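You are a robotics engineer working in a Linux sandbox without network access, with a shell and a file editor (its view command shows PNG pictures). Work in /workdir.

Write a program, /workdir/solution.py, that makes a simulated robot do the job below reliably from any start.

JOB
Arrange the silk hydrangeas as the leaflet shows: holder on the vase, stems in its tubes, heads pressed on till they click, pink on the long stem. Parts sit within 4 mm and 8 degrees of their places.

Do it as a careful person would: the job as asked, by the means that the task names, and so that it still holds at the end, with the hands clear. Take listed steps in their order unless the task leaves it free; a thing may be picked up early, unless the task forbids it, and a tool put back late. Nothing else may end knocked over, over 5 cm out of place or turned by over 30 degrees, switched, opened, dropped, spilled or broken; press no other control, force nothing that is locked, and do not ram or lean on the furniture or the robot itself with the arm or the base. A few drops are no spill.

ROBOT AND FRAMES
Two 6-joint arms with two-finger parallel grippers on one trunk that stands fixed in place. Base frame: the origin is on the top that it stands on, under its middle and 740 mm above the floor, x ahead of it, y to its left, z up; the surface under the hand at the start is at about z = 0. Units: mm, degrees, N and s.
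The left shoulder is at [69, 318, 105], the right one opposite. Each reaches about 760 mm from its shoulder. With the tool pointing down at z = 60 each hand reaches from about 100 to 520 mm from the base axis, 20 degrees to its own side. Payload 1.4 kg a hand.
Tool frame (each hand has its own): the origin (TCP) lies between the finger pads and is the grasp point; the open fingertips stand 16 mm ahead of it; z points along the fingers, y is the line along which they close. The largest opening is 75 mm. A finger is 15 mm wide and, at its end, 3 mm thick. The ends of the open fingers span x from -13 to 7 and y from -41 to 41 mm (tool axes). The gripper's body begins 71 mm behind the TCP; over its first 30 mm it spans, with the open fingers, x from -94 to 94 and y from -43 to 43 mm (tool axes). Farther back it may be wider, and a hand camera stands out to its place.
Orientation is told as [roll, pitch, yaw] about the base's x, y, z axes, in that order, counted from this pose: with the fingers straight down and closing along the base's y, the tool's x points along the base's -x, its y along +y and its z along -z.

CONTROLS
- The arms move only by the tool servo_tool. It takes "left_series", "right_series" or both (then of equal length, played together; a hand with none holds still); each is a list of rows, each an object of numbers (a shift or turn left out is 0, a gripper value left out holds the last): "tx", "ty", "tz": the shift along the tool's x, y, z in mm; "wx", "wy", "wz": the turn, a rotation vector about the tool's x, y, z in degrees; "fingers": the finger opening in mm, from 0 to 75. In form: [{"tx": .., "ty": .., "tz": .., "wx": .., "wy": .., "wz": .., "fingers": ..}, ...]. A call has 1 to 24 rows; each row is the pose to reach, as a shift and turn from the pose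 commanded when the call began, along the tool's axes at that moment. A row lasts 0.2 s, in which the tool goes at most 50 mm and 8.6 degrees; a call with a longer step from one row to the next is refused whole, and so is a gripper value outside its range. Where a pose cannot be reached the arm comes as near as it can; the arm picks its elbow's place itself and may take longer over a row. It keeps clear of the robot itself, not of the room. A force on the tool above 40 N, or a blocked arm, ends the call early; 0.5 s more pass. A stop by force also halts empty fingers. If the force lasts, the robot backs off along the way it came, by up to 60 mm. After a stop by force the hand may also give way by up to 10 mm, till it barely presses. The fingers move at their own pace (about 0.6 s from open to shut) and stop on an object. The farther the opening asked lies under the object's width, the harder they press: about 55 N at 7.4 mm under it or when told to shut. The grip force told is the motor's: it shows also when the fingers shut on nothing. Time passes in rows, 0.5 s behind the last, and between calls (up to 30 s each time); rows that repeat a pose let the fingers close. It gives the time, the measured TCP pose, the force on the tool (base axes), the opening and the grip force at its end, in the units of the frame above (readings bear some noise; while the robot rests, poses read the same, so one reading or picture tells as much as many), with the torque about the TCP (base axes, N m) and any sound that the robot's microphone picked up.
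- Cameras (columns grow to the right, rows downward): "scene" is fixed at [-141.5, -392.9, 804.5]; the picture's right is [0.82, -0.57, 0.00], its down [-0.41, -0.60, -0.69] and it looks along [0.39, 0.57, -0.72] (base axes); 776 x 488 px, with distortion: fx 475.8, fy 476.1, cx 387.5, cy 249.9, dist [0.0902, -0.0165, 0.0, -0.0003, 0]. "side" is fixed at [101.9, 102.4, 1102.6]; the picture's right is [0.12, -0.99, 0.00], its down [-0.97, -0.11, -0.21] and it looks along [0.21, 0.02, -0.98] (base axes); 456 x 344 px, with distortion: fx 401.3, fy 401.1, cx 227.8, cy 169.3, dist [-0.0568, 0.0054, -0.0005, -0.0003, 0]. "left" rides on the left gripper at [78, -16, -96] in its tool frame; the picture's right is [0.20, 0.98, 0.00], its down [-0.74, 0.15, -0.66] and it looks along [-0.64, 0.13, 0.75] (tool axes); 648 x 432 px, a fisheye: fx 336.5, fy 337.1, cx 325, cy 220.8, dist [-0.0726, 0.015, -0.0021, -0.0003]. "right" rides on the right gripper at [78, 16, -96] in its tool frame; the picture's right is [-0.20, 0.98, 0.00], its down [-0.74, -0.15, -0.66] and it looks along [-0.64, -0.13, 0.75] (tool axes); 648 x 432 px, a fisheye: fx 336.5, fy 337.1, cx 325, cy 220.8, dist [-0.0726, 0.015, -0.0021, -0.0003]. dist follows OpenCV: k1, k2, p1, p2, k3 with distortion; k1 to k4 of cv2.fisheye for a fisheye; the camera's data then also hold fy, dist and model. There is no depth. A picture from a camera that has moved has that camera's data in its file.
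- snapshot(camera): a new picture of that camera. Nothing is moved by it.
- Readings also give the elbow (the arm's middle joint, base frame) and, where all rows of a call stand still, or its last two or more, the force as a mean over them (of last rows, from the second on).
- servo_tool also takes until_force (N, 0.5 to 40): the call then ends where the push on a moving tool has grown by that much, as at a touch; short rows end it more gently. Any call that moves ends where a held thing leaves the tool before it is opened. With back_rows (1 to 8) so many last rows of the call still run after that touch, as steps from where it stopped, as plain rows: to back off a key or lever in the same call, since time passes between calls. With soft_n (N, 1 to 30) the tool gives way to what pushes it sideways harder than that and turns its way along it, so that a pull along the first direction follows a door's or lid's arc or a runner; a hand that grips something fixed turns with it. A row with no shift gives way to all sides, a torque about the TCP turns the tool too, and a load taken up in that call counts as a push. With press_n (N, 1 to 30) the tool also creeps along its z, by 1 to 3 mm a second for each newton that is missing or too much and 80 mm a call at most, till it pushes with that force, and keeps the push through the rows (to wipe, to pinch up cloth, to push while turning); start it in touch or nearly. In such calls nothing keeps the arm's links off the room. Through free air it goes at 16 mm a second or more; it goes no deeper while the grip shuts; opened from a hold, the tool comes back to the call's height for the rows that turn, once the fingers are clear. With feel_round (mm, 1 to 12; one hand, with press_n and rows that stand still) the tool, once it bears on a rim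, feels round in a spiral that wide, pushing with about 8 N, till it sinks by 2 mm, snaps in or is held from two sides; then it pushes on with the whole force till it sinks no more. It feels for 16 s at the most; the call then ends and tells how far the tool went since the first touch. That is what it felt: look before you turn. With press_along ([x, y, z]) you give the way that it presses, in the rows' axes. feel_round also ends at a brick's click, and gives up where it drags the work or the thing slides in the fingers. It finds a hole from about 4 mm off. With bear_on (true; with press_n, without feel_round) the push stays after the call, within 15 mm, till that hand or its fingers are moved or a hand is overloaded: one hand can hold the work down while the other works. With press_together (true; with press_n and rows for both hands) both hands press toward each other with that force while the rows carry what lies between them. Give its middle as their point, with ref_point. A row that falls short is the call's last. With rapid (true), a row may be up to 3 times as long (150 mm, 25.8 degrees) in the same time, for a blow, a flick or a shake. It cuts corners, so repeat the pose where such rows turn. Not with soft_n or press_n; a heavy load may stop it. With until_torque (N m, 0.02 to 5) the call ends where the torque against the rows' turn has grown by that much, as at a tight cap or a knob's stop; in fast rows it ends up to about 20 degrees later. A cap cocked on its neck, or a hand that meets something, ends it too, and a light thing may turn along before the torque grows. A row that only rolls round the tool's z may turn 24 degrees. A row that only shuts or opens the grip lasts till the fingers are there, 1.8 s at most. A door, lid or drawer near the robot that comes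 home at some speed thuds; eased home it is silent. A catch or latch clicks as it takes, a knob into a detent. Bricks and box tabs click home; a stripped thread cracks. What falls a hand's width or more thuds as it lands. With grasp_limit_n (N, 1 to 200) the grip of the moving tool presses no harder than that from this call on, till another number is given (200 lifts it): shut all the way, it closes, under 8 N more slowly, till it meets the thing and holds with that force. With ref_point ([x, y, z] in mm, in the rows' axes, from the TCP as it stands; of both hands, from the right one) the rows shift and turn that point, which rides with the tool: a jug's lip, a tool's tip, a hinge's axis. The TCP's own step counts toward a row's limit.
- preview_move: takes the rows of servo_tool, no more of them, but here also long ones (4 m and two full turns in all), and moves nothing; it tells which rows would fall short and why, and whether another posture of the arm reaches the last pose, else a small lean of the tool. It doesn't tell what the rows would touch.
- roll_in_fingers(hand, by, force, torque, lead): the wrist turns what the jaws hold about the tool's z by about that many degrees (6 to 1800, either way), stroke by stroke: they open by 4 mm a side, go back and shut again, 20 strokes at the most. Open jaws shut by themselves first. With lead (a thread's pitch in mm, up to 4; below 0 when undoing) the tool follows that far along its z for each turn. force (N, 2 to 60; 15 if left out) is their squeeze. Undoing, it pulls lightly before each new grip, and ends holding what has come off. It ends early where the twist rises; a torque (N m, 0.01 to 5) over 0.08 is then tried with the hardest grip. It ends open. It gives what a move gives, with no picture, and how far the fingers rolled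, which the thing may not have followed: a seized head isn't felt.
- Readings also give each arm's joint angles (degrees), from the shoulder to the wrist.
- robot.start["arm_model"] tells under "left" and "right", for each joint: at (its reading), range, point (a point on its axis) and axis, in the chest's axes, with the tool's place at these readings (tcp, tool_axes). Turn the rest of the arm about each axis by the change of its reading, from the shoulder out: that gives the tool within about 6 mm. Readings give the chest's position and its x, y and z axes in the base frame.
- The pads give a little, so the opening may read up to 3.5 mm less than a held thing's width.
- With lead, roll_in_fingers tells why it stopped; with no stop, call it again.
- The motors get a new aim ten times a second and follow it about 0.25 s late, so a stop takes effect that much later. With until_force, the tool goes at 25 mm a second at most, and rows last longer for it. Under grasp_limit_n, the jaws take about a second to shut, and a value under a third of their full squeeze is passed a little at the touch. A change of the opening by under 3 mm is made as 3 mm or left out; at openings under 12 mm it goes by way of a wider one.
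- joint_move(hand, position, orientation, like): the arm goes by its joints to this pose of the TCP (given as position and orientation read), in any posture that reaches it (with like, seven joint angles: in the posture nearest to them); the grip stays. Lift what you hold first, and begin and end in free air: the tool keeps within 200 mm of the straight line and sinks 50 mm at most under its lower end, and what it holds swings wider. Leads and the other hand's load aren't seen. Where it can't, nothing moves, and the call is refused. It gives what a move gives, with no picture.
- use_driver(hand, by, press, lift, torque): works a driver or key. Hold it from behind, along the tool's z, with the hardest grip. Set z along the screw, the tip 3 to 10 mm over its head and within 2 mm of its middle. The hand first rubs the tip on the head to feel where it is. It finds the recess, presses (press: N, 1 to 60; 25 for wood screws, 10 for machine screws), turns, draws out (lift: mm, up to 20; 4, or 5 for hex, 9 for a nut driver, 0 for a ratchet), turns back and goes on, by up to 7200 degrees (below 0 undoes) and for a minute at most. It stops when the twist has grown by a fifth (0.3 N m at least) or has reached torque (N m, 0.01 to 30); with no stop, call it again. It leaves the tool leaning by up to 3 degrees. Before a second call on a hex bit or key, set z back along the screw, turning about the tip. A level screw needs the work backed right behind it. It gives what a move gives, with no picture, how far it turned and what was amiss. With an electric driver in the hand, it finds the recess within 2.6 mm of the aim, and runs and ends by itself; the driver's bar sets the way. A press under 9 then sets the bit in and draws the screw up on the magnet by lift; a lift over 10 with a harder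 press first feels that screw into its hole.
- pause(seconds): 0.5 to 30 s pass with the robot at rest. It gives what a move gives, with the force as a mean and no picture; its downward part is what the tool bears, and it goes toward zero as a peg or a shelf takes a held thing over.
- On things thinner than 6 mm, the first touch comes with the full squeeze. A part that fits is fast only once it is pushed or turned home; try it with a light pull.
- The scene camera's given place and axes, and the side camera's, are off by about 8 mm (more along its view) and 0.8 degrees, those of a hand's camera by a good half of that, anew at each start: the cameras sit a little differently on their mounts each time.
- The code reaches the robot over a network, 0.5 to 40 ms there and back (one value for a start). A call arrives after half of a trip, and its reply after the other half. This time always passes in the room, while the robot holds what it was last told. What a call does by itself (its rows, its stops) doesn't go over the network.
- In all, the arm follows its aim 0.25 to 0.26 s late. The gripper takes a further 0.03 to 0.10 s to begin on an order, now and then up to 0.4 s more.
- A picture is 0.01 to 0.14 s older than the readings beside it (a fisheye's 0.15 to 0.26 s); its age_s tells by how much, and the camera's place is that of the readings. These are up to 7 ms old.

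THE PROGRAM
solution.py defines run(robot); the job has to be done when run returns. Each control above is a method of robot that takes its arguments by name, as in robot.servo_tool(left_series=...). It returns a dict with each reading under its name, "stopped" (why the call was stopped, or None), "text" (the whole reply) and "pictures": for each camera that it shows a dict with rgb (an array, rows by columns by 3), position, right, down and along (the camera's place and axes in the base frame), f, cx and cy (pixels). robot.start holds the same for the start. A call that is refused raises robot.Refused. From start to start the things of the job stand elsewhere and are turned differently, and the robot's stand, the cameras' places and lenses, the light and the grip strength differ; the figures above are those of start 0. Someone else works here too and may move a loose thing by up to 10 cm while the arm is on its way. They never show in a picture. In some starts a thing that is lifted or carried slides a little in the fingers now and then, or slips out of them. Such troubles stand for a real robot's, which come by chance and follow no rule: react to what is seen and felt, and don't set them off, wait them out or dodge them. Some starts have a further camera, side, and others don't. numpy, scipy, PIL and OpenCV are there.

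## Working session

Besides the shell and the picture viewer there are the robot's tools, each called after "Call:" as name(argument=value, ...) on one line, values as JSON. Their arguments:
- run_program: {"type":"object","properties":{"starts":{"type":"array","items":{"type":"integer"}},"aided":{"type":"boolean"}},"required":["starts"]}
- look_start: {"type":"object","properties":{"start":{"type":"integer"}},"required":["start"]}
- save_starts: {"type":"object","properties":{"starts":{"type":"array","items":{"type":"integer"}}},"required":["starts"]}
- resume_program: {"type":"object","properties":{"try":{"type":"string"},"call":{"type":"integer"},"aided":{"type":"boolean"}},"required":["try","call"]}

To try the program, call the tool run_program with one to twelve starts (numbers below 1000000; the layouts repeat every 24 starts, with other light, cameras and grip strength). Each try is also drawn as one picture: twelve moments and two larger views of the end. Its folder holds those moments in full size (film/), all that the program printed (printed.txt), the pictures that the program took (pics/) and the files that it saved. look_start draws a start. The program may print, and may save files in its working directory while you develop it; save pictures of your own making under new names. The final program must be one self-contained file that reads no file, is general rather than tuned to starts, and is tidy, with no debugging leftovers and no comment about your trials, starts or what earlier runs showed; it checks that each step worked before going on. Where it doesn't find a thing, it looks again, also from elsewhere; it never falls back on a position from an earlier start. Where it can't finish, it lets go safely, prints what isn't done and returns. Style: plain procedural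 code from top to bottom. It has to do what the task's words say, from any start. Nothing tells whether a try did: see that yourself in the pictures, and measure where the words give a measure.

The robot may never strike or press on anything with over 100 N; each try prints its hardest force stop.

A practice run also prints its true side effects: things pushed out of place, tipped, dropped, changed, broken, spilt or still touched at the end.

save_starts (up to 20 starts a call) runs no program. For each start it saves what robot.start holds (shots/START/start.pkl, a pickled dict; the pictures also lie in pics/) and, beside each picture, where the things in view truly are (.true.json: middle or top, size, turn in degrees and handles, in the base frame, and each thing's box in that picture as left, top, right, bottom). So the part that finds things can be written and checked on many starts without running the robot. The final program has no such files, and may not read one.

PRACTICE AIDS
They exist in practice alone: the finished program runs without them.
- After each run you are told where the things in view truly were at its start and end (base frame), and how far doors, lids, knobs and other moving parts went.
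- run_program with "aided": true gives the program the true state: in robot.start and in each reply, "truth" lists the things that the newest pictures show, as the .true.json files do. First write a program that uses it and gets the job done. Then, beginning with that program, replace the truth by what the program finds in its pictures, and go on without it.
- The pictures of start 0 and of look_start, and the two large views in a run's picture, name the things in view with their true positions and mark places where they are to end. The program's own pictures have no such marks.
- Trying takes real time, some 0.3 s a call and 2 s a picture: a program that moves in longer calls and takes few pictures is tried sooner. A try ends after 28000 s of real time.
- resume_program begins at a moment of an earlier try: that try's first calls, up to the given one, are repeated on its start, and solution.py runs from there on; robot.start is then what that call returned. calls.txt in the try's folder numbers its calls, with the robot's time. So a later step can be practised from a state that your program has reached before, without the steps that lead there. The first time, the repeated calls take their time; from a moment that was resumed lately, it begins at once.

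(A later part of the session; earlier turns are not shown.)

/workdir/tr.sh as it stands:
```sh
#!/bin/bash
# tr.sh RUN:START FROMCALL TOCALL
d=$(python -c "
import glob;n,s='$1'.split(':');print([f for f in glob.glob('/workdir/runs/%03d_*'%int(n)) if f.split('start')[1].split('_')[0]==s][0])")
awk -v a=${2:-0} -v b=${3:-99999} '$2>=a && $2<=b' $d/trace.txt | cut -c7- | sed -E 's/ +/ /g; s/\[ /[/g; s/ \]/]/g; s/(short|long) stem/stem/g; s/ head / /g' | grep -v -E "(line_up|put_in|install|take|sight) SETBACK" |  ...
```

Call:
run_program(starts=[3,4,5,8,9,13,15,18], aided=true)

```text
start 3: the program ran to its end; ended at 1535 s after 709 calls; force stops 0; side effects: none; picture: runs/022_start3/film.png
truly, at the start (base frame, mm): posy vase middle [303.0, 194.0, 40.0], turned 111.0 degrees; stem holder middle [205.0, -175.0, 31.0], turned -127.0 degrees; long flower stem middle [278.0, 510.0, 38.0], turned -152.0 degrees; short flower stem middle [177.0, 307.0, 19.0], turned -110.0 degrees; short flower stem middle [213.0, 552.0, 20.0], turned 79.0 degrees; hydrangea head middle [296.0, -242.0, 56.0], turned -86.0 degrees; hydrangea head middle [406.0, -109.0, 56.0], turned -86.0 degrees; hydrangea head middle [416.0, -233.0, 56.0], turned -86.0 degrees; parts board middle [351.0, -173.0, 15.0], turned -86.0 degrees; parts board middle [319.0, 425.0, 17.0], turned -86.0 degrees; leaflet middle [582.0, 192.0, 133.0], turned -88.0 degrees
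truly, at the end (base frame, mm): posy vase middle [303.0, 194.0, 40.0], turned 111.0 degrees; stem holder middle [303.0, 194.0, 97.0], turned -92.0 degrees; long flower stem middle [357.0, 190.0, 151.0], turned -5.0 degrees; short flower stem middle [177.0, 307.0, 19.0], turned -110.0 degrees; short flower stem middle [282.0, 238.0, 134.0], turned 114.0 degrees; hydrangea head middle [296.0, -242.0, 56.0], turned -86.0 degrees; hydrangea head middle [406.0, -109.0, 56.0], turned -86.0 degrees; hydrangea head middle [416.0, -233.0, 56.0], turned -86.0 degrees; parts board middle [319.0, 425.0, 17.0], turned -86.0 degrees; parts board middle [351.0, -173.0, 15.0], turned -86.0 degrees; leaflet middle [582.0, 192.0, 133.0], turned -88.0 degrees
truly, parts that move: hall door lever turns from 0 (shut) to 40 (open) degrees: -0 at the start, -0 to -0 on the way, -0 at the end
Trying again: the right arm was stopped: out of reach.
Trying again: the right arm was stopped: out of reach.
Trying again: the right arm was stopped: out of reach.
Trying again: the right arm was stopped: out of reach.
Trying again: the right arm was stopped: out of reach.
Trying again: the right arm was stopped: out of reach.
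Trying again: the right arm was stopped: out of reach.
Trying again: the right arm was stopped: out of reach.
Trying again: the right arm was stopped: out of reach.
Giving up: the short stem does not get into its place.
Not in place: pink head, white head, white head, short stem.
calls 709 pics 159 real 1814 robot 1555 cpu 162 mem 419

start 4: the program ran to its end; ended at 1494 s after 746 calls; force stops 0; side effects: none; picture: runs/022_start4/film.png
truly, at the start (base frame, mm): posy vase middle [346.0, -70.0, 40.0], turned 59.0 degrees; stem holder middle [197.0, -418.0, 31.0], turned -152.0 degrees; long flower stem middle [405.0, 257.0, 38.0], turned -104.0 degrees; short flower stem middle [158.0, 343.0, 19.0], turned -141.0 degrees; short flower stem middle [272.0, 172.0, 27.0], turned 131.0 degrees; hydrangea head middle [283.0, -378.0, 56.0], turned -87.0 degrees; hydrangea head middle [396.0, -247.0, 56.0], turned -87.0 degrees; hydrangea head middle [403.0, -372.0, 56.0], turned -87.0 degrees; parts board middle [339.0, -310.0, 15.0], turned -87.0 degrees; parts board middle [326.0, 234.0, 17.0], turned -62.0 degrees; leaflet middle [623.0, -37.0, 133.0], turned -92.0 degrees
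truly, at the end (base frame, mm): posy vase middle [346.0, -70.0, 40.0], turned 59.0 degrees; stem holder middle [346.0, -70.0, 97.0], turned 29.0 degrees; long flower stem middle [401.0, -70.0, 151.0], turned 3.0 degrees; short flower stem middle [158.0, 343.0, 19.0], turned -141.0 degrees; short flower stem middle [320.0, -111.0, 134.0], turned -121.0 degrees; hydrangea head middle [283.0, -378.0, 56.0], turned -87.0 degrees; hydrangea head middle [396.0, -247.0, 56.0], turned -87.0 degrees; hydrangea head middle [403.0, -372.0, 56.0], turned -87.0 degrees; parts board middle [339.0, -310.0, 15.0], turned -87.0 degrees; parts board middle [326.0, 234.0, 17.0], turned -62.0 degrees
Trying again: the fingers missed the short stem.
Trying again: the right arm was stopped: out of reach.
Trying again: the right arm was stopped: out of reach.
Trying again: the right arm was stopped: out of reach.
Trying again: the right arm was stopped: out of reach.
Trying again: the right arm was stopped: out of reach.
Trying again: the right arm was stopped: out of reach.
Trying again: the right arm was stopped: out of reach.
Trying again: the right arm was stopped: out of reach.
Giving up: the short stem does not get into its place.
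Not in place: pink head, white head, white head, short stem.
calls 746 pics 148 real 1771 robot 1535 cpu 149 mem 514

start 5: the program ran to its end; ended at 1644 s after 838 calls; force stops 0; side effects: none; picture: runs/022_start5/film.png
truly, at the start (base frame, mm): posy vase middle [372.0, -55.0, 40.0], turned -162.0 degrees; stem holder middle [205.0, -181.0, 32.0], turned -44.0 degrees; long flower stem middle [545.0, 321.0, 31.0], turned 8.0 degrees; short flower stem middle [160.0, 348.0, 19.0], turned 153.0 degrees; short flower stem middle [221.0, 183.0, 20.0], turned -142.0 degrees; hydrangea head middle [272.0, -329.0, 56.0], turned -94.0 degrees; hydrangea head middle [402.0, -214.0, 56.0], turned -94.0 degrees; hydrangea head middle [392.0, -339.0, 56.0], turned -94.0 degrees; parts board middle [364.0, 250.0, 17.0], turned -94.0 degrees; parts board middle [337.0, -269.0, 15.0], turned -94.0 degrees; leaflet middle [621.0, 2.0, 133.0], turned -88.0 degrees
truly, at the end (base frame, mm): posy vase middle [372.0, -55.0, 40.0], turned -162.0 degrees; stem holder middle [373.0, -54.0, 97.0], turned 33.0 degrees; long flower stem middle [427.0, -48.0, 151.0], turned 15.0 degrees; short flower stem middle [160.0, 348.0, 19.0], turned 153.0 degrees; short flower stem middle [345.0, -14.0, 133.0], turned 128.0 degrees; hydrangea head middle [272.0, -329.0, 56.0], turned -94.0 degrees; hydrangea head middle [402.0, -214.0, 56.0], turned -94.0 degrees; hydrangea head middle [392.0, -339.0, 56.0], turned -94.0 degrees; parts board middle [337.0, -269.0, 15.0], turned -94.0 degrees; parts board middle [364.0, 250.0, 17.0], turned -94.0 degrees
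Trying again: the long stem does not go in.
Trying again: the right arm was stopped: out of reach.
Trying again: the right arm was stopped: out of reach.
Trying again: the right arm was stopped: out of reach.
Trying again: the right arm was stopped: out of reach.
Trying again: the right arm was stopped: out of reach.
Trying again: the right arm was stopped: out of reach.
Trying again: the right arm was stopped: out of reach.
Trying again: the right arm was stopped: out of reach.
Trying again: the right arm was stopped: out of reach.
Giving up: the short stem does not get into its place.
Not in place: pink head, white head, white head, short stem.
calls 838 pics 177 real 1951 robot 1687 cpu 167 mem 545

start 8: the program ran to its end; ended at 2382 s after 1258 calls; force stops 0; side effects: none; picture: runs/022_start8/film.png
truly, at the start (base frame, mm): posy vase middle [395.0, 185.0, 40.0], turned -173.0 degrees; stem holder middle [272.0, -217.0, 31.0], turned 117.0 degrees; long flower stem middle [345.0, 302.0, 31.0], turned -58.0 degrees; short flower stem middle [206.0, 621.0, 24.0], turned 174.0 degrees; short flower stem middle [188.0, 517.0, 25.0], turned 173.0 degrees; hydrangea head middle [363.0, -246.0, 56.0], turned -85.0 degrees; hydrangea head middle [472.0, -112.0, 56.0], turned -85.0 degrees; hydrangea head middle [483.0, -237.0, 56.0], turned -85.0 degrees; parts board middle [418.0, -177.0, 15.0], turned -85.0 degrees; leaflet middle [591.0, 190.0, 133.0], turned -87.0 degrees; parts board middle [319.0, 496.0, 17.0], turned -101.0 degrees
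truly, at the end (base frame, mm): posy vase middle [395.0, 185.0, 40.0], turned -173.0 degrees; stem holder middle [395.0, 185.0, 97.0], turned 150.0 degrees; long flower stem middle [449.0, 186.0, 151.0], turned 4.0 degrees; short flower stem middle [371.0, 144.0, 133.0], turned -116.0 degrees; short flower stem middle [373.0, 228.0, 133.0], turned 117.0 degrees; hydrangea head middle [463.0, 187.0, 244.0], turned -45.0 degrees; hydrangea head middle [368.0, 234.0, 210.0], turned -98.0 degrees; hydrangea head middle [367.0, 137.0, 210.0], turned -57.0 degrees; parts board middle [324.0, 494.0, 17.0], turned -101.0 degrees; parts board middle [417.0, -176.0, 15.0], turned -85.0 degrees; leaflet middle [591.0, 190.0, 133.0], turned -87.0 degrees
truly, parts that move: hall door lever turns from 0 (shut) to 40 (open) degrees: -0 at the start, -0 to -0 on the way, -0 at the end
Trying again: the fingers missed the short stem.
Trying again: the fingers missed the short stem.
Trying again: the fingers missed the short stem.
Trying again: the fingers missed the short stem.
Trying again: the fingers missed the short stem.
Trying again: the fingers missed the short stem.
Trying again: the fingers missed the short stem.
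Trying again: the holder is not where it should be.
Trying again: the pink head lies badly in the fingers.
The posy is finished.
calls 1258 pics 237 real 2871 robot 2582 cpu 199 mem 515

start 9: the program ran to its end; ended at 1682 s after 909 calls; force stops 0; side effects: none; picture: runs/022_start9/film.png
truly, at the start (base frame, mm): posy vase middle [370.0, 207.0, 40.0], turned -108.0 degrees; stem holder middle [235.0, -39.0, 35.0], turned 158.0 degrees; long flower stem middle [417.0, 617.0, 21.0], turned 86.0 degrees; short flower stem middle [235.0, 622.0, 20.0], turned 101.0 degrees; short flower stem middle [223.0, 379.0, 24.0], turned 62.0 degrees; hydrangea head middle [261.0, -153.0, 56.0], turned -97.0 degrees; hydrangea head middle [395.0, -43.0, 56.0], turned -97.0 degrees; hydrangea head middle [380.0, -167.0, 56.0], turned -97.0 degrees; parts board middle [343.0, 466.0, 17.0], turned -102.0 degrees; parts board middle [329.0, -95.0, 15.0], turned -97.0 degrees; leaflet middle [615.0, 163.0, 133.0], turned -90.0 degrees
truly, at the end (base frame, mm): posy vase middle [370.0, 206.0, 40.0], turned -108.0 degrees; stem holder middle [370.0, 206.0, 97.0], turned -88.0 degrees; long flower stem middle [425.0, 209.0, 151.0], turned 6.0 degrees; short flower stem middle [346.0, 165.0, 133.0], turned -119.0 degrees; short flower stem middle [344.0, 247.0, 133.0], turned 126.0 degrees; hydrangea head middle [438.0, 210.0, 244.0], turned -131.0 degrees; hydrangea head middle [343.0, 158.0, 210.0], turned -114.0 degrees; hydrangea head middle [340.0, 253.0, 210.0], turned -76.0 degrees; parts board middle [343.0, 466.0, 17.0], turned -102.0 degrees; parts board middle [328.0, -95.0, 15.0], turned -97.0 degrees
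truly, parts that move: hall door lever turns from 0 (shut) to 40 (open) degrees: -0 at the start, -0 to -0 on the way, -0 at the end
The posy is finished.
calls 909 pics 186 real 2094 robot 1864 cpu 136 mem 468

start 13: the program ran to its end; ended at 2160 s after 1138 calls; force stops 0; side effects: none; picture: runs/022_start13/film.png
truly, at the start (base frame, mm): posy vase middle [376.0, -93.0, 40.0], turned -36.0 degrees; stem holder middle [262.0, -414.0, 35.0], turned 149.0 degrees; long flower stem middle [491.0, 230.0, 34.0], turned 108.0 degrees; short flower stem middle [236.0, 234.0, 29.0], turned -169.0 degrees; short flower stem middle [193.0, 198.0, 20.0], turned 155.0 degrees; hydrangea head middle [285.0, -509.0, 56.0], turned -90.0 degrees; hydrangea head middle [405.0, -385.0, 56.0], turned -90.0 degrees; hydrangea head middle [405.0, -510.0, 56.0], turned -90.0 degrees; parts board middle [332.0, 208.0, 17.0], turned -99.0 degrees; parts board middle [345.0, -445.0, 15.0], turned -90.0 degrees; leaflet middle [612.0, -103.0, 133.0], turned -92.0 degrees
truly, at the end (base frame, mm): posy vase middle [376.0, -93.0, 40.0], turned -36.0 degrees; stem holder middle [375.0, -93.0, 97.0], turned -84.0 degrees; long flower stem middle [430.0, -86.0, 151.0], turned 10.0 degrees; short flower stem middle [346.0, -55.0, 133.0], turned 133.0 degrees; short flower stem middle [354.0, -136.0, 133.0], turned -118.0 degrees; hydrangea head middle [443.0, -84.0, 244.0], turned -67.0 degrees; hydrangea head middle [352.0, -143.0, 210.0], turned -20.0 degrees; hydrangea head middle [342.0, -49.0, 210.0], turned -4.0 degrees; parts board middle [345.0, -445.0, 15.0], turned -90.0 degrees; parts board middle [332.0, 209.0, 17.0], turned -99.0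 degrees
Trying again: the left arm was stopped: out of reach.
Trying again: the short stem lies badly in the fingers.
Trying again: the short stem lies badly in the fingers.
Trying again: the short stem does not go in.
Trying again: the short stem lies badly in the fingers.
Trying again: the short stem lies badly in the fingers.
Trying again: the holder is not where it should be.
The posy is finished.
calls 1138 pics 244 real 2838 robot 2511 cpu 220 mem 453

start 15: the program ran to its end; ended at 1617 s after 872 calls; force stops 0; side effects: none; picture: runs/022_start15/film.png
truly, at the start (base frame, mm): posy vase middle [376.0, -86.0, 40.0], turned 98.0 degrees; stem holder middle [194.0, -314.0, 27.0], turned -137.0 degrees; long flower stem middle [447.0, 97.0, 14.0], turned 93.0 degrees; short flower stem middle [327.0, 371.0, 24.0], turned -57.0 degrees; short flower stem middle [292.0, 161.0, 24.0], turned 125.0 degrees; hydrangea head middle [299.0, -435.0, 56.0], turned -87.0 degrees; hydrangea head middle [412.0, -303.0, 56.0], turned -87.0 degrees; hydrangea head middle [419.0, -428.0, 56.0], turned -87.0 degrees; parts board middle [327.0, 279.0, 17.0], turned -86.0 degrees; parts board middle [355.0, -367.0, 15.0], turned -87.0 degrees; leaflet middle [619.0, -27.0, 133.0], turned -92.0 degrees
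truly, at the end (base frame, mm): posy vase middle [376.0, -86.0, 40.0], turned 98.0 degrees; stem holder middle [375.0, -86.0, 97.0], turned -86.0 degrees; long flower stem middle [429.0, -81.0, 151.0], turned 8.0 degrees; short flower stem middle [353.0, -129.0, 133.0], turned -115.0 degrees; short flower stem middle [346.0, -47.0, 134.0], turned 133.0 degrees; hydrangea head middle [443.0, -80.0, 244.0], turned -65.0 degrees; hydrangea head middle [351.0, -136.0, 210.0], turned -67.0 degrees; hydrangea head middle [344.0, -41.0, 210.0], turned -13.0 degrees; parts board middle [327.0, 279.0, 17.0], turned -86.0 degrees; parts board middle [355.0, -367.0, 15.0], turned -87.0 degrees
Trying again: the fingers missed the short stem.
Trying again: the white head has clicked but is not seen to sit right.
The posy is finished.
calls 872 pics 172 real 2002 robot 1762 cpu 152 mem 526

start 18: the program ran to its end; ended at 1127 s after 408 calls; force stops 0; side effects: none; picture: runs/022_start18/film.png
truly, at the start (base frame, mm): posy vase middle [327.0, -50.0, 40.0], turned -171.0 degrees; stem holder middle [149.0, -411.0, 32.0], turned -97.0 degrees; long flower stem middle [519.0, 162.0, 31.0], turned -43.0 degrees; short flower stem middle [282.0, 221.0, 29.0], turned -100.0 degrees; short flower stem middle [123.0, 150.0, 19.0], turned 109.0 degrees; hydrangea head middle [234.0, -406.0, 56.0], turned -85.0 degrees; hydrangea head middle [344.0, -272.0, 56.0], turned -85.0 degrees; hydrangea head middle [353.0, -397.0, 56.0], turned -85.0 degrees; parts board middle [295.0, 215.0, 17.0], turned -90.0 degrees; parts board middle [288.0, -337.0, 15.0], turned -85.0 degrees; leaflet middle [547.0, -76.0, 133.0], turned -93.0 degrees
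truly, at the end (base frame, mm): posy vase middle [327.0, -50.0, 40.0], turned -171.0 degrees; stem holder middle [327.0, -51.0, 97.0], turned 154.0 degrees; long flower stem middle [519.0, 162.0, 31.0], turned -43.0 degrees; short flower stem middle [282.0, 221.0, 29.0], turned -100.0 degrees; short flower stem middle [123.0, 150.0, 19.0], turned 109.0 degrees; hydrangea head middle [234.0, -406.0, 56.0], turned -85.0 degrees; hydrangea head middle [344.0, -272.0, 56.0], turned -85.0 degrees; hydrangea head middle [353.0, -397.0, 56.0], turned -85.0 degrees; parts board middle [288.0, -337.0, 15.0], turned -85.0 degrees; parts board middle [295.0, 215.0, 17.0], turned -90.0 degrees; leaflet middle [547.0, -76.0, 133.0], turned -93.0 degrees
Trying again: no hand gets a clear view.
Trying again: the left arm was stopped: out of reach.
Trying again: no grip brings the long stem to its place.
Trying again: no grip brings the long stem to its place.
Trying again: no grip brings the long stem to its place.
Trying again: no grip brings the long stem to its place.
Trying again: no grip brings the long stem to its place.
Trying again: no grip brings the long stem to its place.
Trying again: no grip brings the long stem to its place.
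Trying again: no grip brings the long stem to its place.
Trying again: no grip brings the long stem to its place.
Giving up: the long stem does not get into its place.
Not in place: pink head, white head, white head, short stem, short stem, long stem.
calls 408 pics 135 real 1457 robot 1053 cpu 300 mem 452
```

```bash
cd /workdir; for s in 3 4 5; do echo == $s; ./tr.sh 22:$s | grep -n -B6 -A3 -m2 '!!' | cut -c1-420; done
```

```text
== 3
226- 519 install <stem 7> <holder 1> .
227- 521 misfit <stem 7> -> [185.9 112.6 32.5 4.8] 
228- 521 locate <stem 7>
229- 526 confirm <stem 7> [v523l v526l] -> True (fit 0.73 cov 0.97) => [196.3 353.1 4.9] az -109 tilt 49.1 moved [1.3 -0.4 0.4 -0.2 -0.3 0.2] 
230- 526 choose <stem 7> -> plan(right cost 3.8 grip [25.1 -0. 60.9 156.1 -62.4 -32.7]) (7s)
231- 526 take <stem 7> plan(right cost 3.8 grip [25.1 -0. 60.9 156.1 -62.4 -32.7])
232: 528 !! None | 
233- 530 locate_vase
234- 535 confirm <holder 1> [v532r v535r] 8 -> True (fit 0.69 cov 0.89) => [306.2 195.3 79.5] az -21 tilt 0.9 moved [0.4 1.1 0.1 0.5 0. -0.1] 
235- 535 locate <stem 7>
236- 540 confirm <stem 7> [v537l v540l] -> True (fit 0.83 cov 0.97) => [197.1 353.1 5.2] az -109 tilt 48.9 moved [-0.5 0.7 0.1 -0. -0.2 -0.4] 
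237- 540 misfit <stem 7> -> [184.5 113.2 32.4 4.9] 
238- 540 locate <stem 7>
239- 545 confirm <stem 7> [v543l v545l] -> True (fit 0.86 cov 0.97) => [197.3 353.9 6.2] az -109 tilt 49.0 moved [-1.3 -0.2 -0. 0. 0.1 0.7] 
240- 545 choose <stem 7> -> plan(right cost 4.0 grip [31.4 -0. 73.4 162.1 -49.7 -34.5]) (7s)
241- 545 take <stem 7> plan(right cost 4.0 grip [31.4 -0. 73.4 162.1 -49.7 -34.5])
242: 547 !! None | 
243- 549 locate_vase
244- 554 confirm <holder 1> [v551r v554r] 8 -> True (fit 0.78 cov 0.93) => [306.9 194.9 80.4] az -3 tilt 1.0 moved [-0.7 -0.5 0.9 0.3 0.1 -0.1] 
245- 554 locate <stem 7>
== 4
174- 426 locate <stem 7>
175- 431 confirm <stem 7> [v428l v431l] -> True (fit 0.82 cov 0.97) => [198.2 372.2 6.5] az -139 tilt 48.4 moved [0.8 -1.3 0.6 -0.3 -0.8 1.5] 
176- 431 choose <stem 7> -> plan(right cost 2.1 grip [57.2 0. 45.7 -65. -109.5 34.9]) (3s)
177- 431 take <stem 7> plan(right cost 2.1 grip [57.2 0. 45.7 -65. -109.5 34.9])
178- 435 hold right width 26.0
179- 436 confirm <stem 7> [v428l v431l v436r] 1 -> True (fit 0.82 cov 0.94) (fit 0.82 cov 0.98) => [197.9 371.2 5.2] az -139 tilt 48.4 moved [1.6 0.7 -0.3 -0.1 -0. 0.6] 
180: 447 !! None | 
181- 447 creep SETBACK the right arm was stopped: out of reach
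182- 447 draw_back right 26
183- 448 hold right width 26.1
--
191- 465 locate <stem 7>
192- 470 confirm <stem 7> [v467l v470l] -> True (fit 0.90 cov 0.97) => [199.5 369.9 6.] az -140 tilt 48.8 moved [0.3 -0.5 -0.8 -0.2 0. -0.] 
193- 470 choose <stem 7> -> plan(right cost 2.0 grip [56. 0. 44.8 -65.4 -110.4 34.3]) (3s)
194- 470 take <stem 7> plan(right cost 2.0 grip [56. 0. 44.8 -65.4 -110.4 34.3])
195- 474 hold right width 26.0
196- 475 confirm <stem 7> [v467l v470l v475r] 1 -> True (fit 0.90 cov 0.94) (fit 0.91 cov 0.98) => [199.5 369.8 6.1] az -140 tilt 48.7 moved [-0.1 0. 0.1 -0. -0. 0.3] 
197: 482 !! None | 
198- 482 creep SETBACK the right arm was stopped: out of reach
199- 482 draw_back right 26
200- 483 hold right width 26.1
== 5
280- 632 locate <stem 7>
281- 638 confirm <stem 7> [v635l v638l] -> True (fit 0.69 cov 0.97) => [185.6 331.4 5.2] az 154 tilt 48.3 moved [4.6 0.1 1.8 -0.3 -0.8 -0.1] 
282- 638 choose <stem 7> -> plan(right cost 9.6 grip [62.4 -0. 13.5 -32. -94.4 27.7]) (4s)
283- 638 take <stem 7> plan(right cost 9.6 grip [62.4 -0. 13.5 -32. -94.4 27.7])
284- 642 hold right width 26.0
285- 643 confirm <stem 7> [v635l v638l v643r] 1 -> True (fit 0.69 cov 0.91) (fit 0.74 cov 0.98) => [186. 330.9 4.3] az 154 tilt 48.5 moved [0.2 0.3 -1. 0. 0.2 -0.6] 
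286: 644 !! None | 
287- 644 creep SETBACK the right arm was stopped: out of reach
288- 644 draw_back right 26
289- 645 hold right width 26.0
--
295- 668 confirm <stem 7> [v665l v668l] -> True (fit 0.83 cov 0.97) => [186.8 331.7 6.3] az 154 tilt 48.9 moved [-1.7 -1.2 1. -0. 0.4 2.] 
296- 668 misfit <stem 7> -> [401.7 161.1 50.9 71.8] 
297- 668 locate <stem 7>
298- 674 confirm <stem 7> [v671l v674l] -> True (fit 0.86 cov 0.97) => [186.5 330.5 6.2] az 153 tilt 48.6 moved [-0.2 1.2 -0.3 0.1 -0.3 0.1] 
299- 674 choose <stem 7> -> plan(right cost 9.9 grip [58.1 -0. 22.3 -46.1 -99. 34.3]) (4s)
300- 674 take <stem 7> plan(right cost 9.9 grip [58.1 -0. 22.3 -46.1 -99. 34.3])
301: 677 !! None | 
302- 679 locate_vase
303- 685 confirm <holder 1> [v682r v685r] 8 -> True (fit 0.73 cov 0.94) => [365.3 -44. 79.9] az -11 tilt 0.8 moved [-0.1 0.1 0.2 -0.3 -0.1 -0.4] 
304- 685 locate <stem 7>
```

```bash
cd /workdir; ./tr.sh 22:18 0 9999 420| sed -n 18,90p; cat t21.py t24.py t26.py
```

```text
 120 search <stem 7> [..] None -> 0.33 [489.2 174.5 0.4] az -45 tilt 50.5 
 124 confirm <stem 7> [v122l v124l] -> True (fit 0.62 cov 0.95) => [489. 173.8 0.4] az -46 tilt 49.8 moved [0.3 -0.6 0.2 0.7 -0.7 -0.6] 
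 124 locate <stem 5>
 128 confirm <stem 5> [v126l v128l] -> True (fit 0.78 cov 0.97) => [254.1 222.8 11.6] az -13 tilt 89.0 moved [1.3 1.4 -2.1 0.3 1.4 1.3] 
 131 locate <stem 6>
 136 confirm <stem 6> [v133l v136l] -> True (fit 0.72 cov 0.97) => [150.7 91.2 6.8] az 105 tilt 50.2 moved [-6.3 0.6 1.7 -1. 0.4 0.6] 
 138 locate <stem 7>
 145 confirm <stem 7> [v140l v145l] -> True (fit 0.65 cov 0.70) => [489.6 174.5 -1.3] az -47 tilt 49.2 moved [1.2 1. -1.1 0.6 -0.5 0.8] 
 147 locate_vase
 147 locate <vase 0>
 152 confirm <vase 0> [v150l v152l] -> True (fit 0.53 cov 0.97) => [328.4 -71.3 80.4] az -58 tilt 0.0 moved [-1.6 -0.6 0.4 -0. -0. -0.] 
 152 checkpoint 1
 152 install <holder 1> <vase 0> .
 154 misfit <holder 1> -> [397.5 65.5 10.7 0.] 
 154 locate <holder 1>
 158 confirm <holder 1> [v156r v158l] -> True (fit 0.54 cov 0.96) => [131.9 -416.9 17.7] az -179 tilt 11.2 moved [0.6 -2.3 3.2 -1.4 2.8 4.] 
 158 choose <holder 1> -> plan(right cost 1.8 grip [27.8 -2. 28.6 -17.3 -160.8 8.5]) (5s)
 158 take <holder 1> plan(right cost 1.8 grip [27.8 -2. 28.6 -17.3 -160.8 8.5])
 164 hold right width 29.9
 165 confirm <holder 1> [v156r v158l v165r] 1 -> True (fit 0.54 cov 0.92) (fit 0.55 cov 0.97) => [133.7 -418. 17.5] az 179 tilt 12.6 moved [-0.3 2. -0.6 1.3 0.6 0.8] 
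 173 creep right -> [0.1 0.3 0.2 -0.1 -0.5 0.3] F [2.7 -1.1 1.7] 
 174 hold right width 13.3
 174 lift <holder 1>
 182 creep right 6 2 -> [-0.1 0.3 -0.7 -0.3 -0.1 -0.4] F [0.5 2.3 -5.2] 
 183 confirm <holder 1> [v183r] 1.50 -> True (fit 0.61 cov 0.92) => [128.8 -419.3 47.8] az 176 tilt 13.1 moved [-0. 2.1 -0.1 1.1 -0.2 0.3] 
 183 choose <holder 1> None 2.00 -> plan(right cost 0.8 grip [28.3 -1.3 28. -17.7 -160.3 9.6]) 
 183 put_in <holder 1> plan(right cost 0.8 grip [28.3 -1.3 28. -17.7 -160.3 9.6])
 187 line_up <holder 1> .
 187 sight <holder 1> False
 195 confirm <holder 1> [v190l v194l v195r] 4 -> True (fit 0.62 cov 0.97) => [324.4 -72.9 110.3] az -69 tilt 1.0 moved [0.7 -0.3 -0.5 -0.6 -0.4 0.2] 
 195 confirm <vase 0> [v190l v194l v195r] 4 -> True (fit 0.59 cov 0.94) => [331.5 -70.5 80.2] az 42 tilt 0.0 moved [3.1 0.8 -0.3 -0. 0. 0.] 
 195 measure [<holder 1> <vase 0>] [v190l v194l v195r] 1.50 [324.5 -72.8 110.4] az -73 tilt 1.1 moved [-0. -0.1 0. -0.1 0. 0.] fit 0.62 ; [331.1 -70.8 80.3] az 40 tilt 0.0 moved [-0.4 -0.3 0.1 -0. 0. 0.] fit 0.65 
 195 choose <holder 1> None [0.] 0.50 -> plan(right cost 0.8 grip [27.7 -1.5 28.7 -18.1 -160.7 8.8]) 
 201 creep right 10 0.80 -> [0.1 0.4 0.3 1. 0.1 0.7] F [1.9 0.7 -1.] 
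 201 sight <holder 1> True
 202 find_way left [-26.9 20.2 105.9 30.2 49.4 -20.6] NO WAY 
 202 find_way left [-33.1 43.7 57.7 65.5 45.5 30.6] NO WAY (2s)
 202 find_way left [-18.5 9.5 127.1 12.4 54.6 -33.2] NO WAY 
 202 find_way left [-27.4 -6.1 124.7 18.2 39.2 -8.8] NO WAY (2s)
 206 creep right 6 2 -> [-0.3 0.7 0.3 -1.2 -0.1 -1.1] F [-1.4 -0.4 -4.6] 
 208 locate_vase
 208 locate <vase 0>
 208 find_way left [-32. -4.6 159.1 -55.9 27.8 -89.9] NO WAY 
 209 !! None | 
 209 locate SETBACK the left arm was stopped: out of reach
 209 locate_vase SETBACK the left arm was stopped: out of reach
 211 locate_vase
 211 locate <vase 0>
 216 confirm <vase 0> [v214l v216l] -> True (fit 0.50 cov 0.95) => [330.7 -72. 81.1] az -87 tilt 0.0 moved [-0.5 -1.2 0.9 0. -0. -0.] 
 216 choose <holder 1> None 2.00 -> plan(right cost 0.8 grip [27.7 -1.5 28.7 -18.1 -160.7 8.8]) 
 216 put_in <holder 1> plan(right cost 0.8 grip [27.7 -1.5 28.7 -18.1 -160.7 8.8])
 219 line_up <holder 1> .
 219 sight <holder 1> False
 225 confirm <holder 1> [v222l v224l v225r] 4 -> True (fit 0.60 cov 0.93) => [329.7 -71.2 112.4] az -5 tilt 0.8 moved [-0.5 0.1 0.4 1. -0.4 2.4] 
 225 confirm <vase 0> [v222l v224l v225r] 4 -> True (fit 0.54 cov 0.94) => [330.3 -72.1 80.8] az 112 tilt 0.0 moved [-0.4 -0.1 -0.4 -0. -0. -0.] 
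 225 measure [<holder 1> <vase 0>] [v222l v224l v225r] 1.50 [329.7 -71.3 112.4] az -1 tilt 0.8 moved [-0.1 0. 0. 0. 0.1 0.] fit 0.60 ; [330.6 -72. 80.8] az 122 tilt 0.0 moved [0.3 0.1 0. -0. -0. -0.] fit 0.52 
 225 choose <holder 1> None [0.] 0.50 -> plan(right cost 0.8 grip [28.1 -1.6 28.1 -21.4 -160.6 10.8]) 
 232 creep right 10 0.80 -> [-0.1 0.6 -0.2 0.8 -0.3 0.5] F [-1.6 -3. -1.] 
 232 sight <holder 1> True
 237 confirm <holder 1> [v233l v236l v237r] 1.50 -> True (fit 0.63 cov 0.96) => [330.1 -71.9 94.3] az 21 tilt 0.7 moved [0.1 -0.4 -0.3 -0.1 0.2 0.2] 
 237 confirm <vase 0> [v233l v236l v237r] 1.50 -> True (fit 0.55 cov 0.93) => [330. -71.6 79.5] az 164 tilt 0.0 moved [-0.5 0.4 -1.3 0. 0. 0.] 
 237 measure [<holder 1> <vase 0>] [v233l v236l v237r] 1.50 [330.2 -71.9 94.4] az 23 tilt 0.6 moved [-0. -0.1 0. -0.1 0. -0.] fit 0.64 ; [330.4 -71.3 79.4] az -170 tilt 0.0 moved [0.3 0.3 -0.1 0. -0. -0.] fit 0.52 
 237 choose <holder 1> None [0.] 0.50 -> plan(right cost 0.8 grip [28.1 -2. 28.5 -21.7 -160.3 10.5]) 
 238 creep right 10 0.80 -> [-0.3 -0.2 0.6 0.5 -0.2 0.7] F [-2. -0.6 -0.9] 
 238 line_up -> . (5s)
 246 creep right 3 0.90 -> [0.4 -0.3 0.7 1. -0. 0.3] F [4.4 3.6 -0.2] 
 246 draw_back right 30
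 247 hold right width 29.9
 251 creep right 15 3 -> [-0.8 0.2 -0.6 1.2 0.1 0.6] F [-0.9 0.4 -3.] 
 253 misfit <holder 1> -> [0.5 4.7 1. 0.] 
 253 sight <holder 1>
 256 hold right width 0.0
 258 confirm <holder 1> [v255l v258r] 4 -> True (fit 0.76 cov 0.94) => [330.6 -70.7 81.1] az -46 tilt 0.6 moved [0.1 -0.3 -3. -0.8 -0.6 0.6] 
import ev,posy as P,numpy as np,sys
np.set_printoptions(precision=1,suppress=True,linewidth=200)
run=ev.folder(sys.argv[1]);L=ev.log(run);a,b=int(sys.argv[2]),int(sys.argv[3])
for i in range(a,b):
    n,k,r,s=L[i-1]
    if n=='snapshot': print(i,n,k);continue
    h='left' if 'left_series' in k else 'right'
    print(i,h[0],len(k[h+'_series']),'%.0f'%r['t'],np.array(r[h+'_position']),np.array(r[h+'_orientation']),'F',np.array(r[h+'_force']),np.array(r[h+'_ft_torque']).round(2)*100,r[h+'_gripper_width'],np.delete(r[h+'_joint angles'],2))
import ev,posy as P,numpy as np
np.set_printoptions(precision=1,suppress=True,linewidth=200)
for spec in ['13:0','13:1','13:2','13:7']:
  run=ev.folder(spec);L=ev.log(run);ev.world(run);W=P.world;out=[]
  for i,(n,k,r,s) in enumerate(L):
    if n!='servo_tool': continue
    P.take_readings(r)
    B=[P.arm_balls(a,P.true_joints(a),a.width) for a in W.arms]
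    g=P.gaps(B[0],B[1]);g2=P.gaps(B[1],B[0])
    bad='reach' in r['text']
    out.append((g.min(),i+1,g.argmin(),g2.argmin(),bad))
    if bad: print('bad',out[-1],len(B[0]),[a.width for a in W.arms])
  print(spec,[(round(o[0]),*map(int,o[1:])) for o in sorted(out)[:40:3]])
"closest approach of an arm to the parts during a call: t26.py RUN:START CALL"
import ev,posy as P,numpy as np,sys,os
np.set_printoptions(precision=1,suppress=True,linewidth=200)
run=ev.folder(sys.argv[1]);call=int(sys.argv[2]);L=ev.log(run);ev.world(run);W=P.world
first=int(open(run+'/first.txt').read()) if os.path.exists(run+'/first.txt') else 0
e=[e for e in ev.events(run) if e['call']<call][-1];ev.setup(run,e)
n,k,r,sent=L[call-first-1];h=0 if 'left_series' in k else 1;arm=W.arms[h]
T0=P.links(sent[h])[-1]
for row in k[arm.name+'_series']:
    q=P.solve_joints(np.eye(4),T0@P.from_step([row[a] for a in 'tx ty tz wx wy wz'.split()]));q=q+P.misreading(arm.calibration,q,0)
    B=P.arm_balls(arm,q,r[arm.name+'_gripper_width'])
    g=[(P.gaps(B,P.balls_of(p)).min(),i,P.gaps(B,P.balls_of(p)).argmin()) for i,p in enumerate(W.parts) if p.pose is not None and p.arm is not arm]
    print(q,P.tool_at(arm,q)[:3,3],'gap %.0f part %d ball %d'%min(g))
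print(r[arm.name+'_position'],r[arm.name+'_force'])
```

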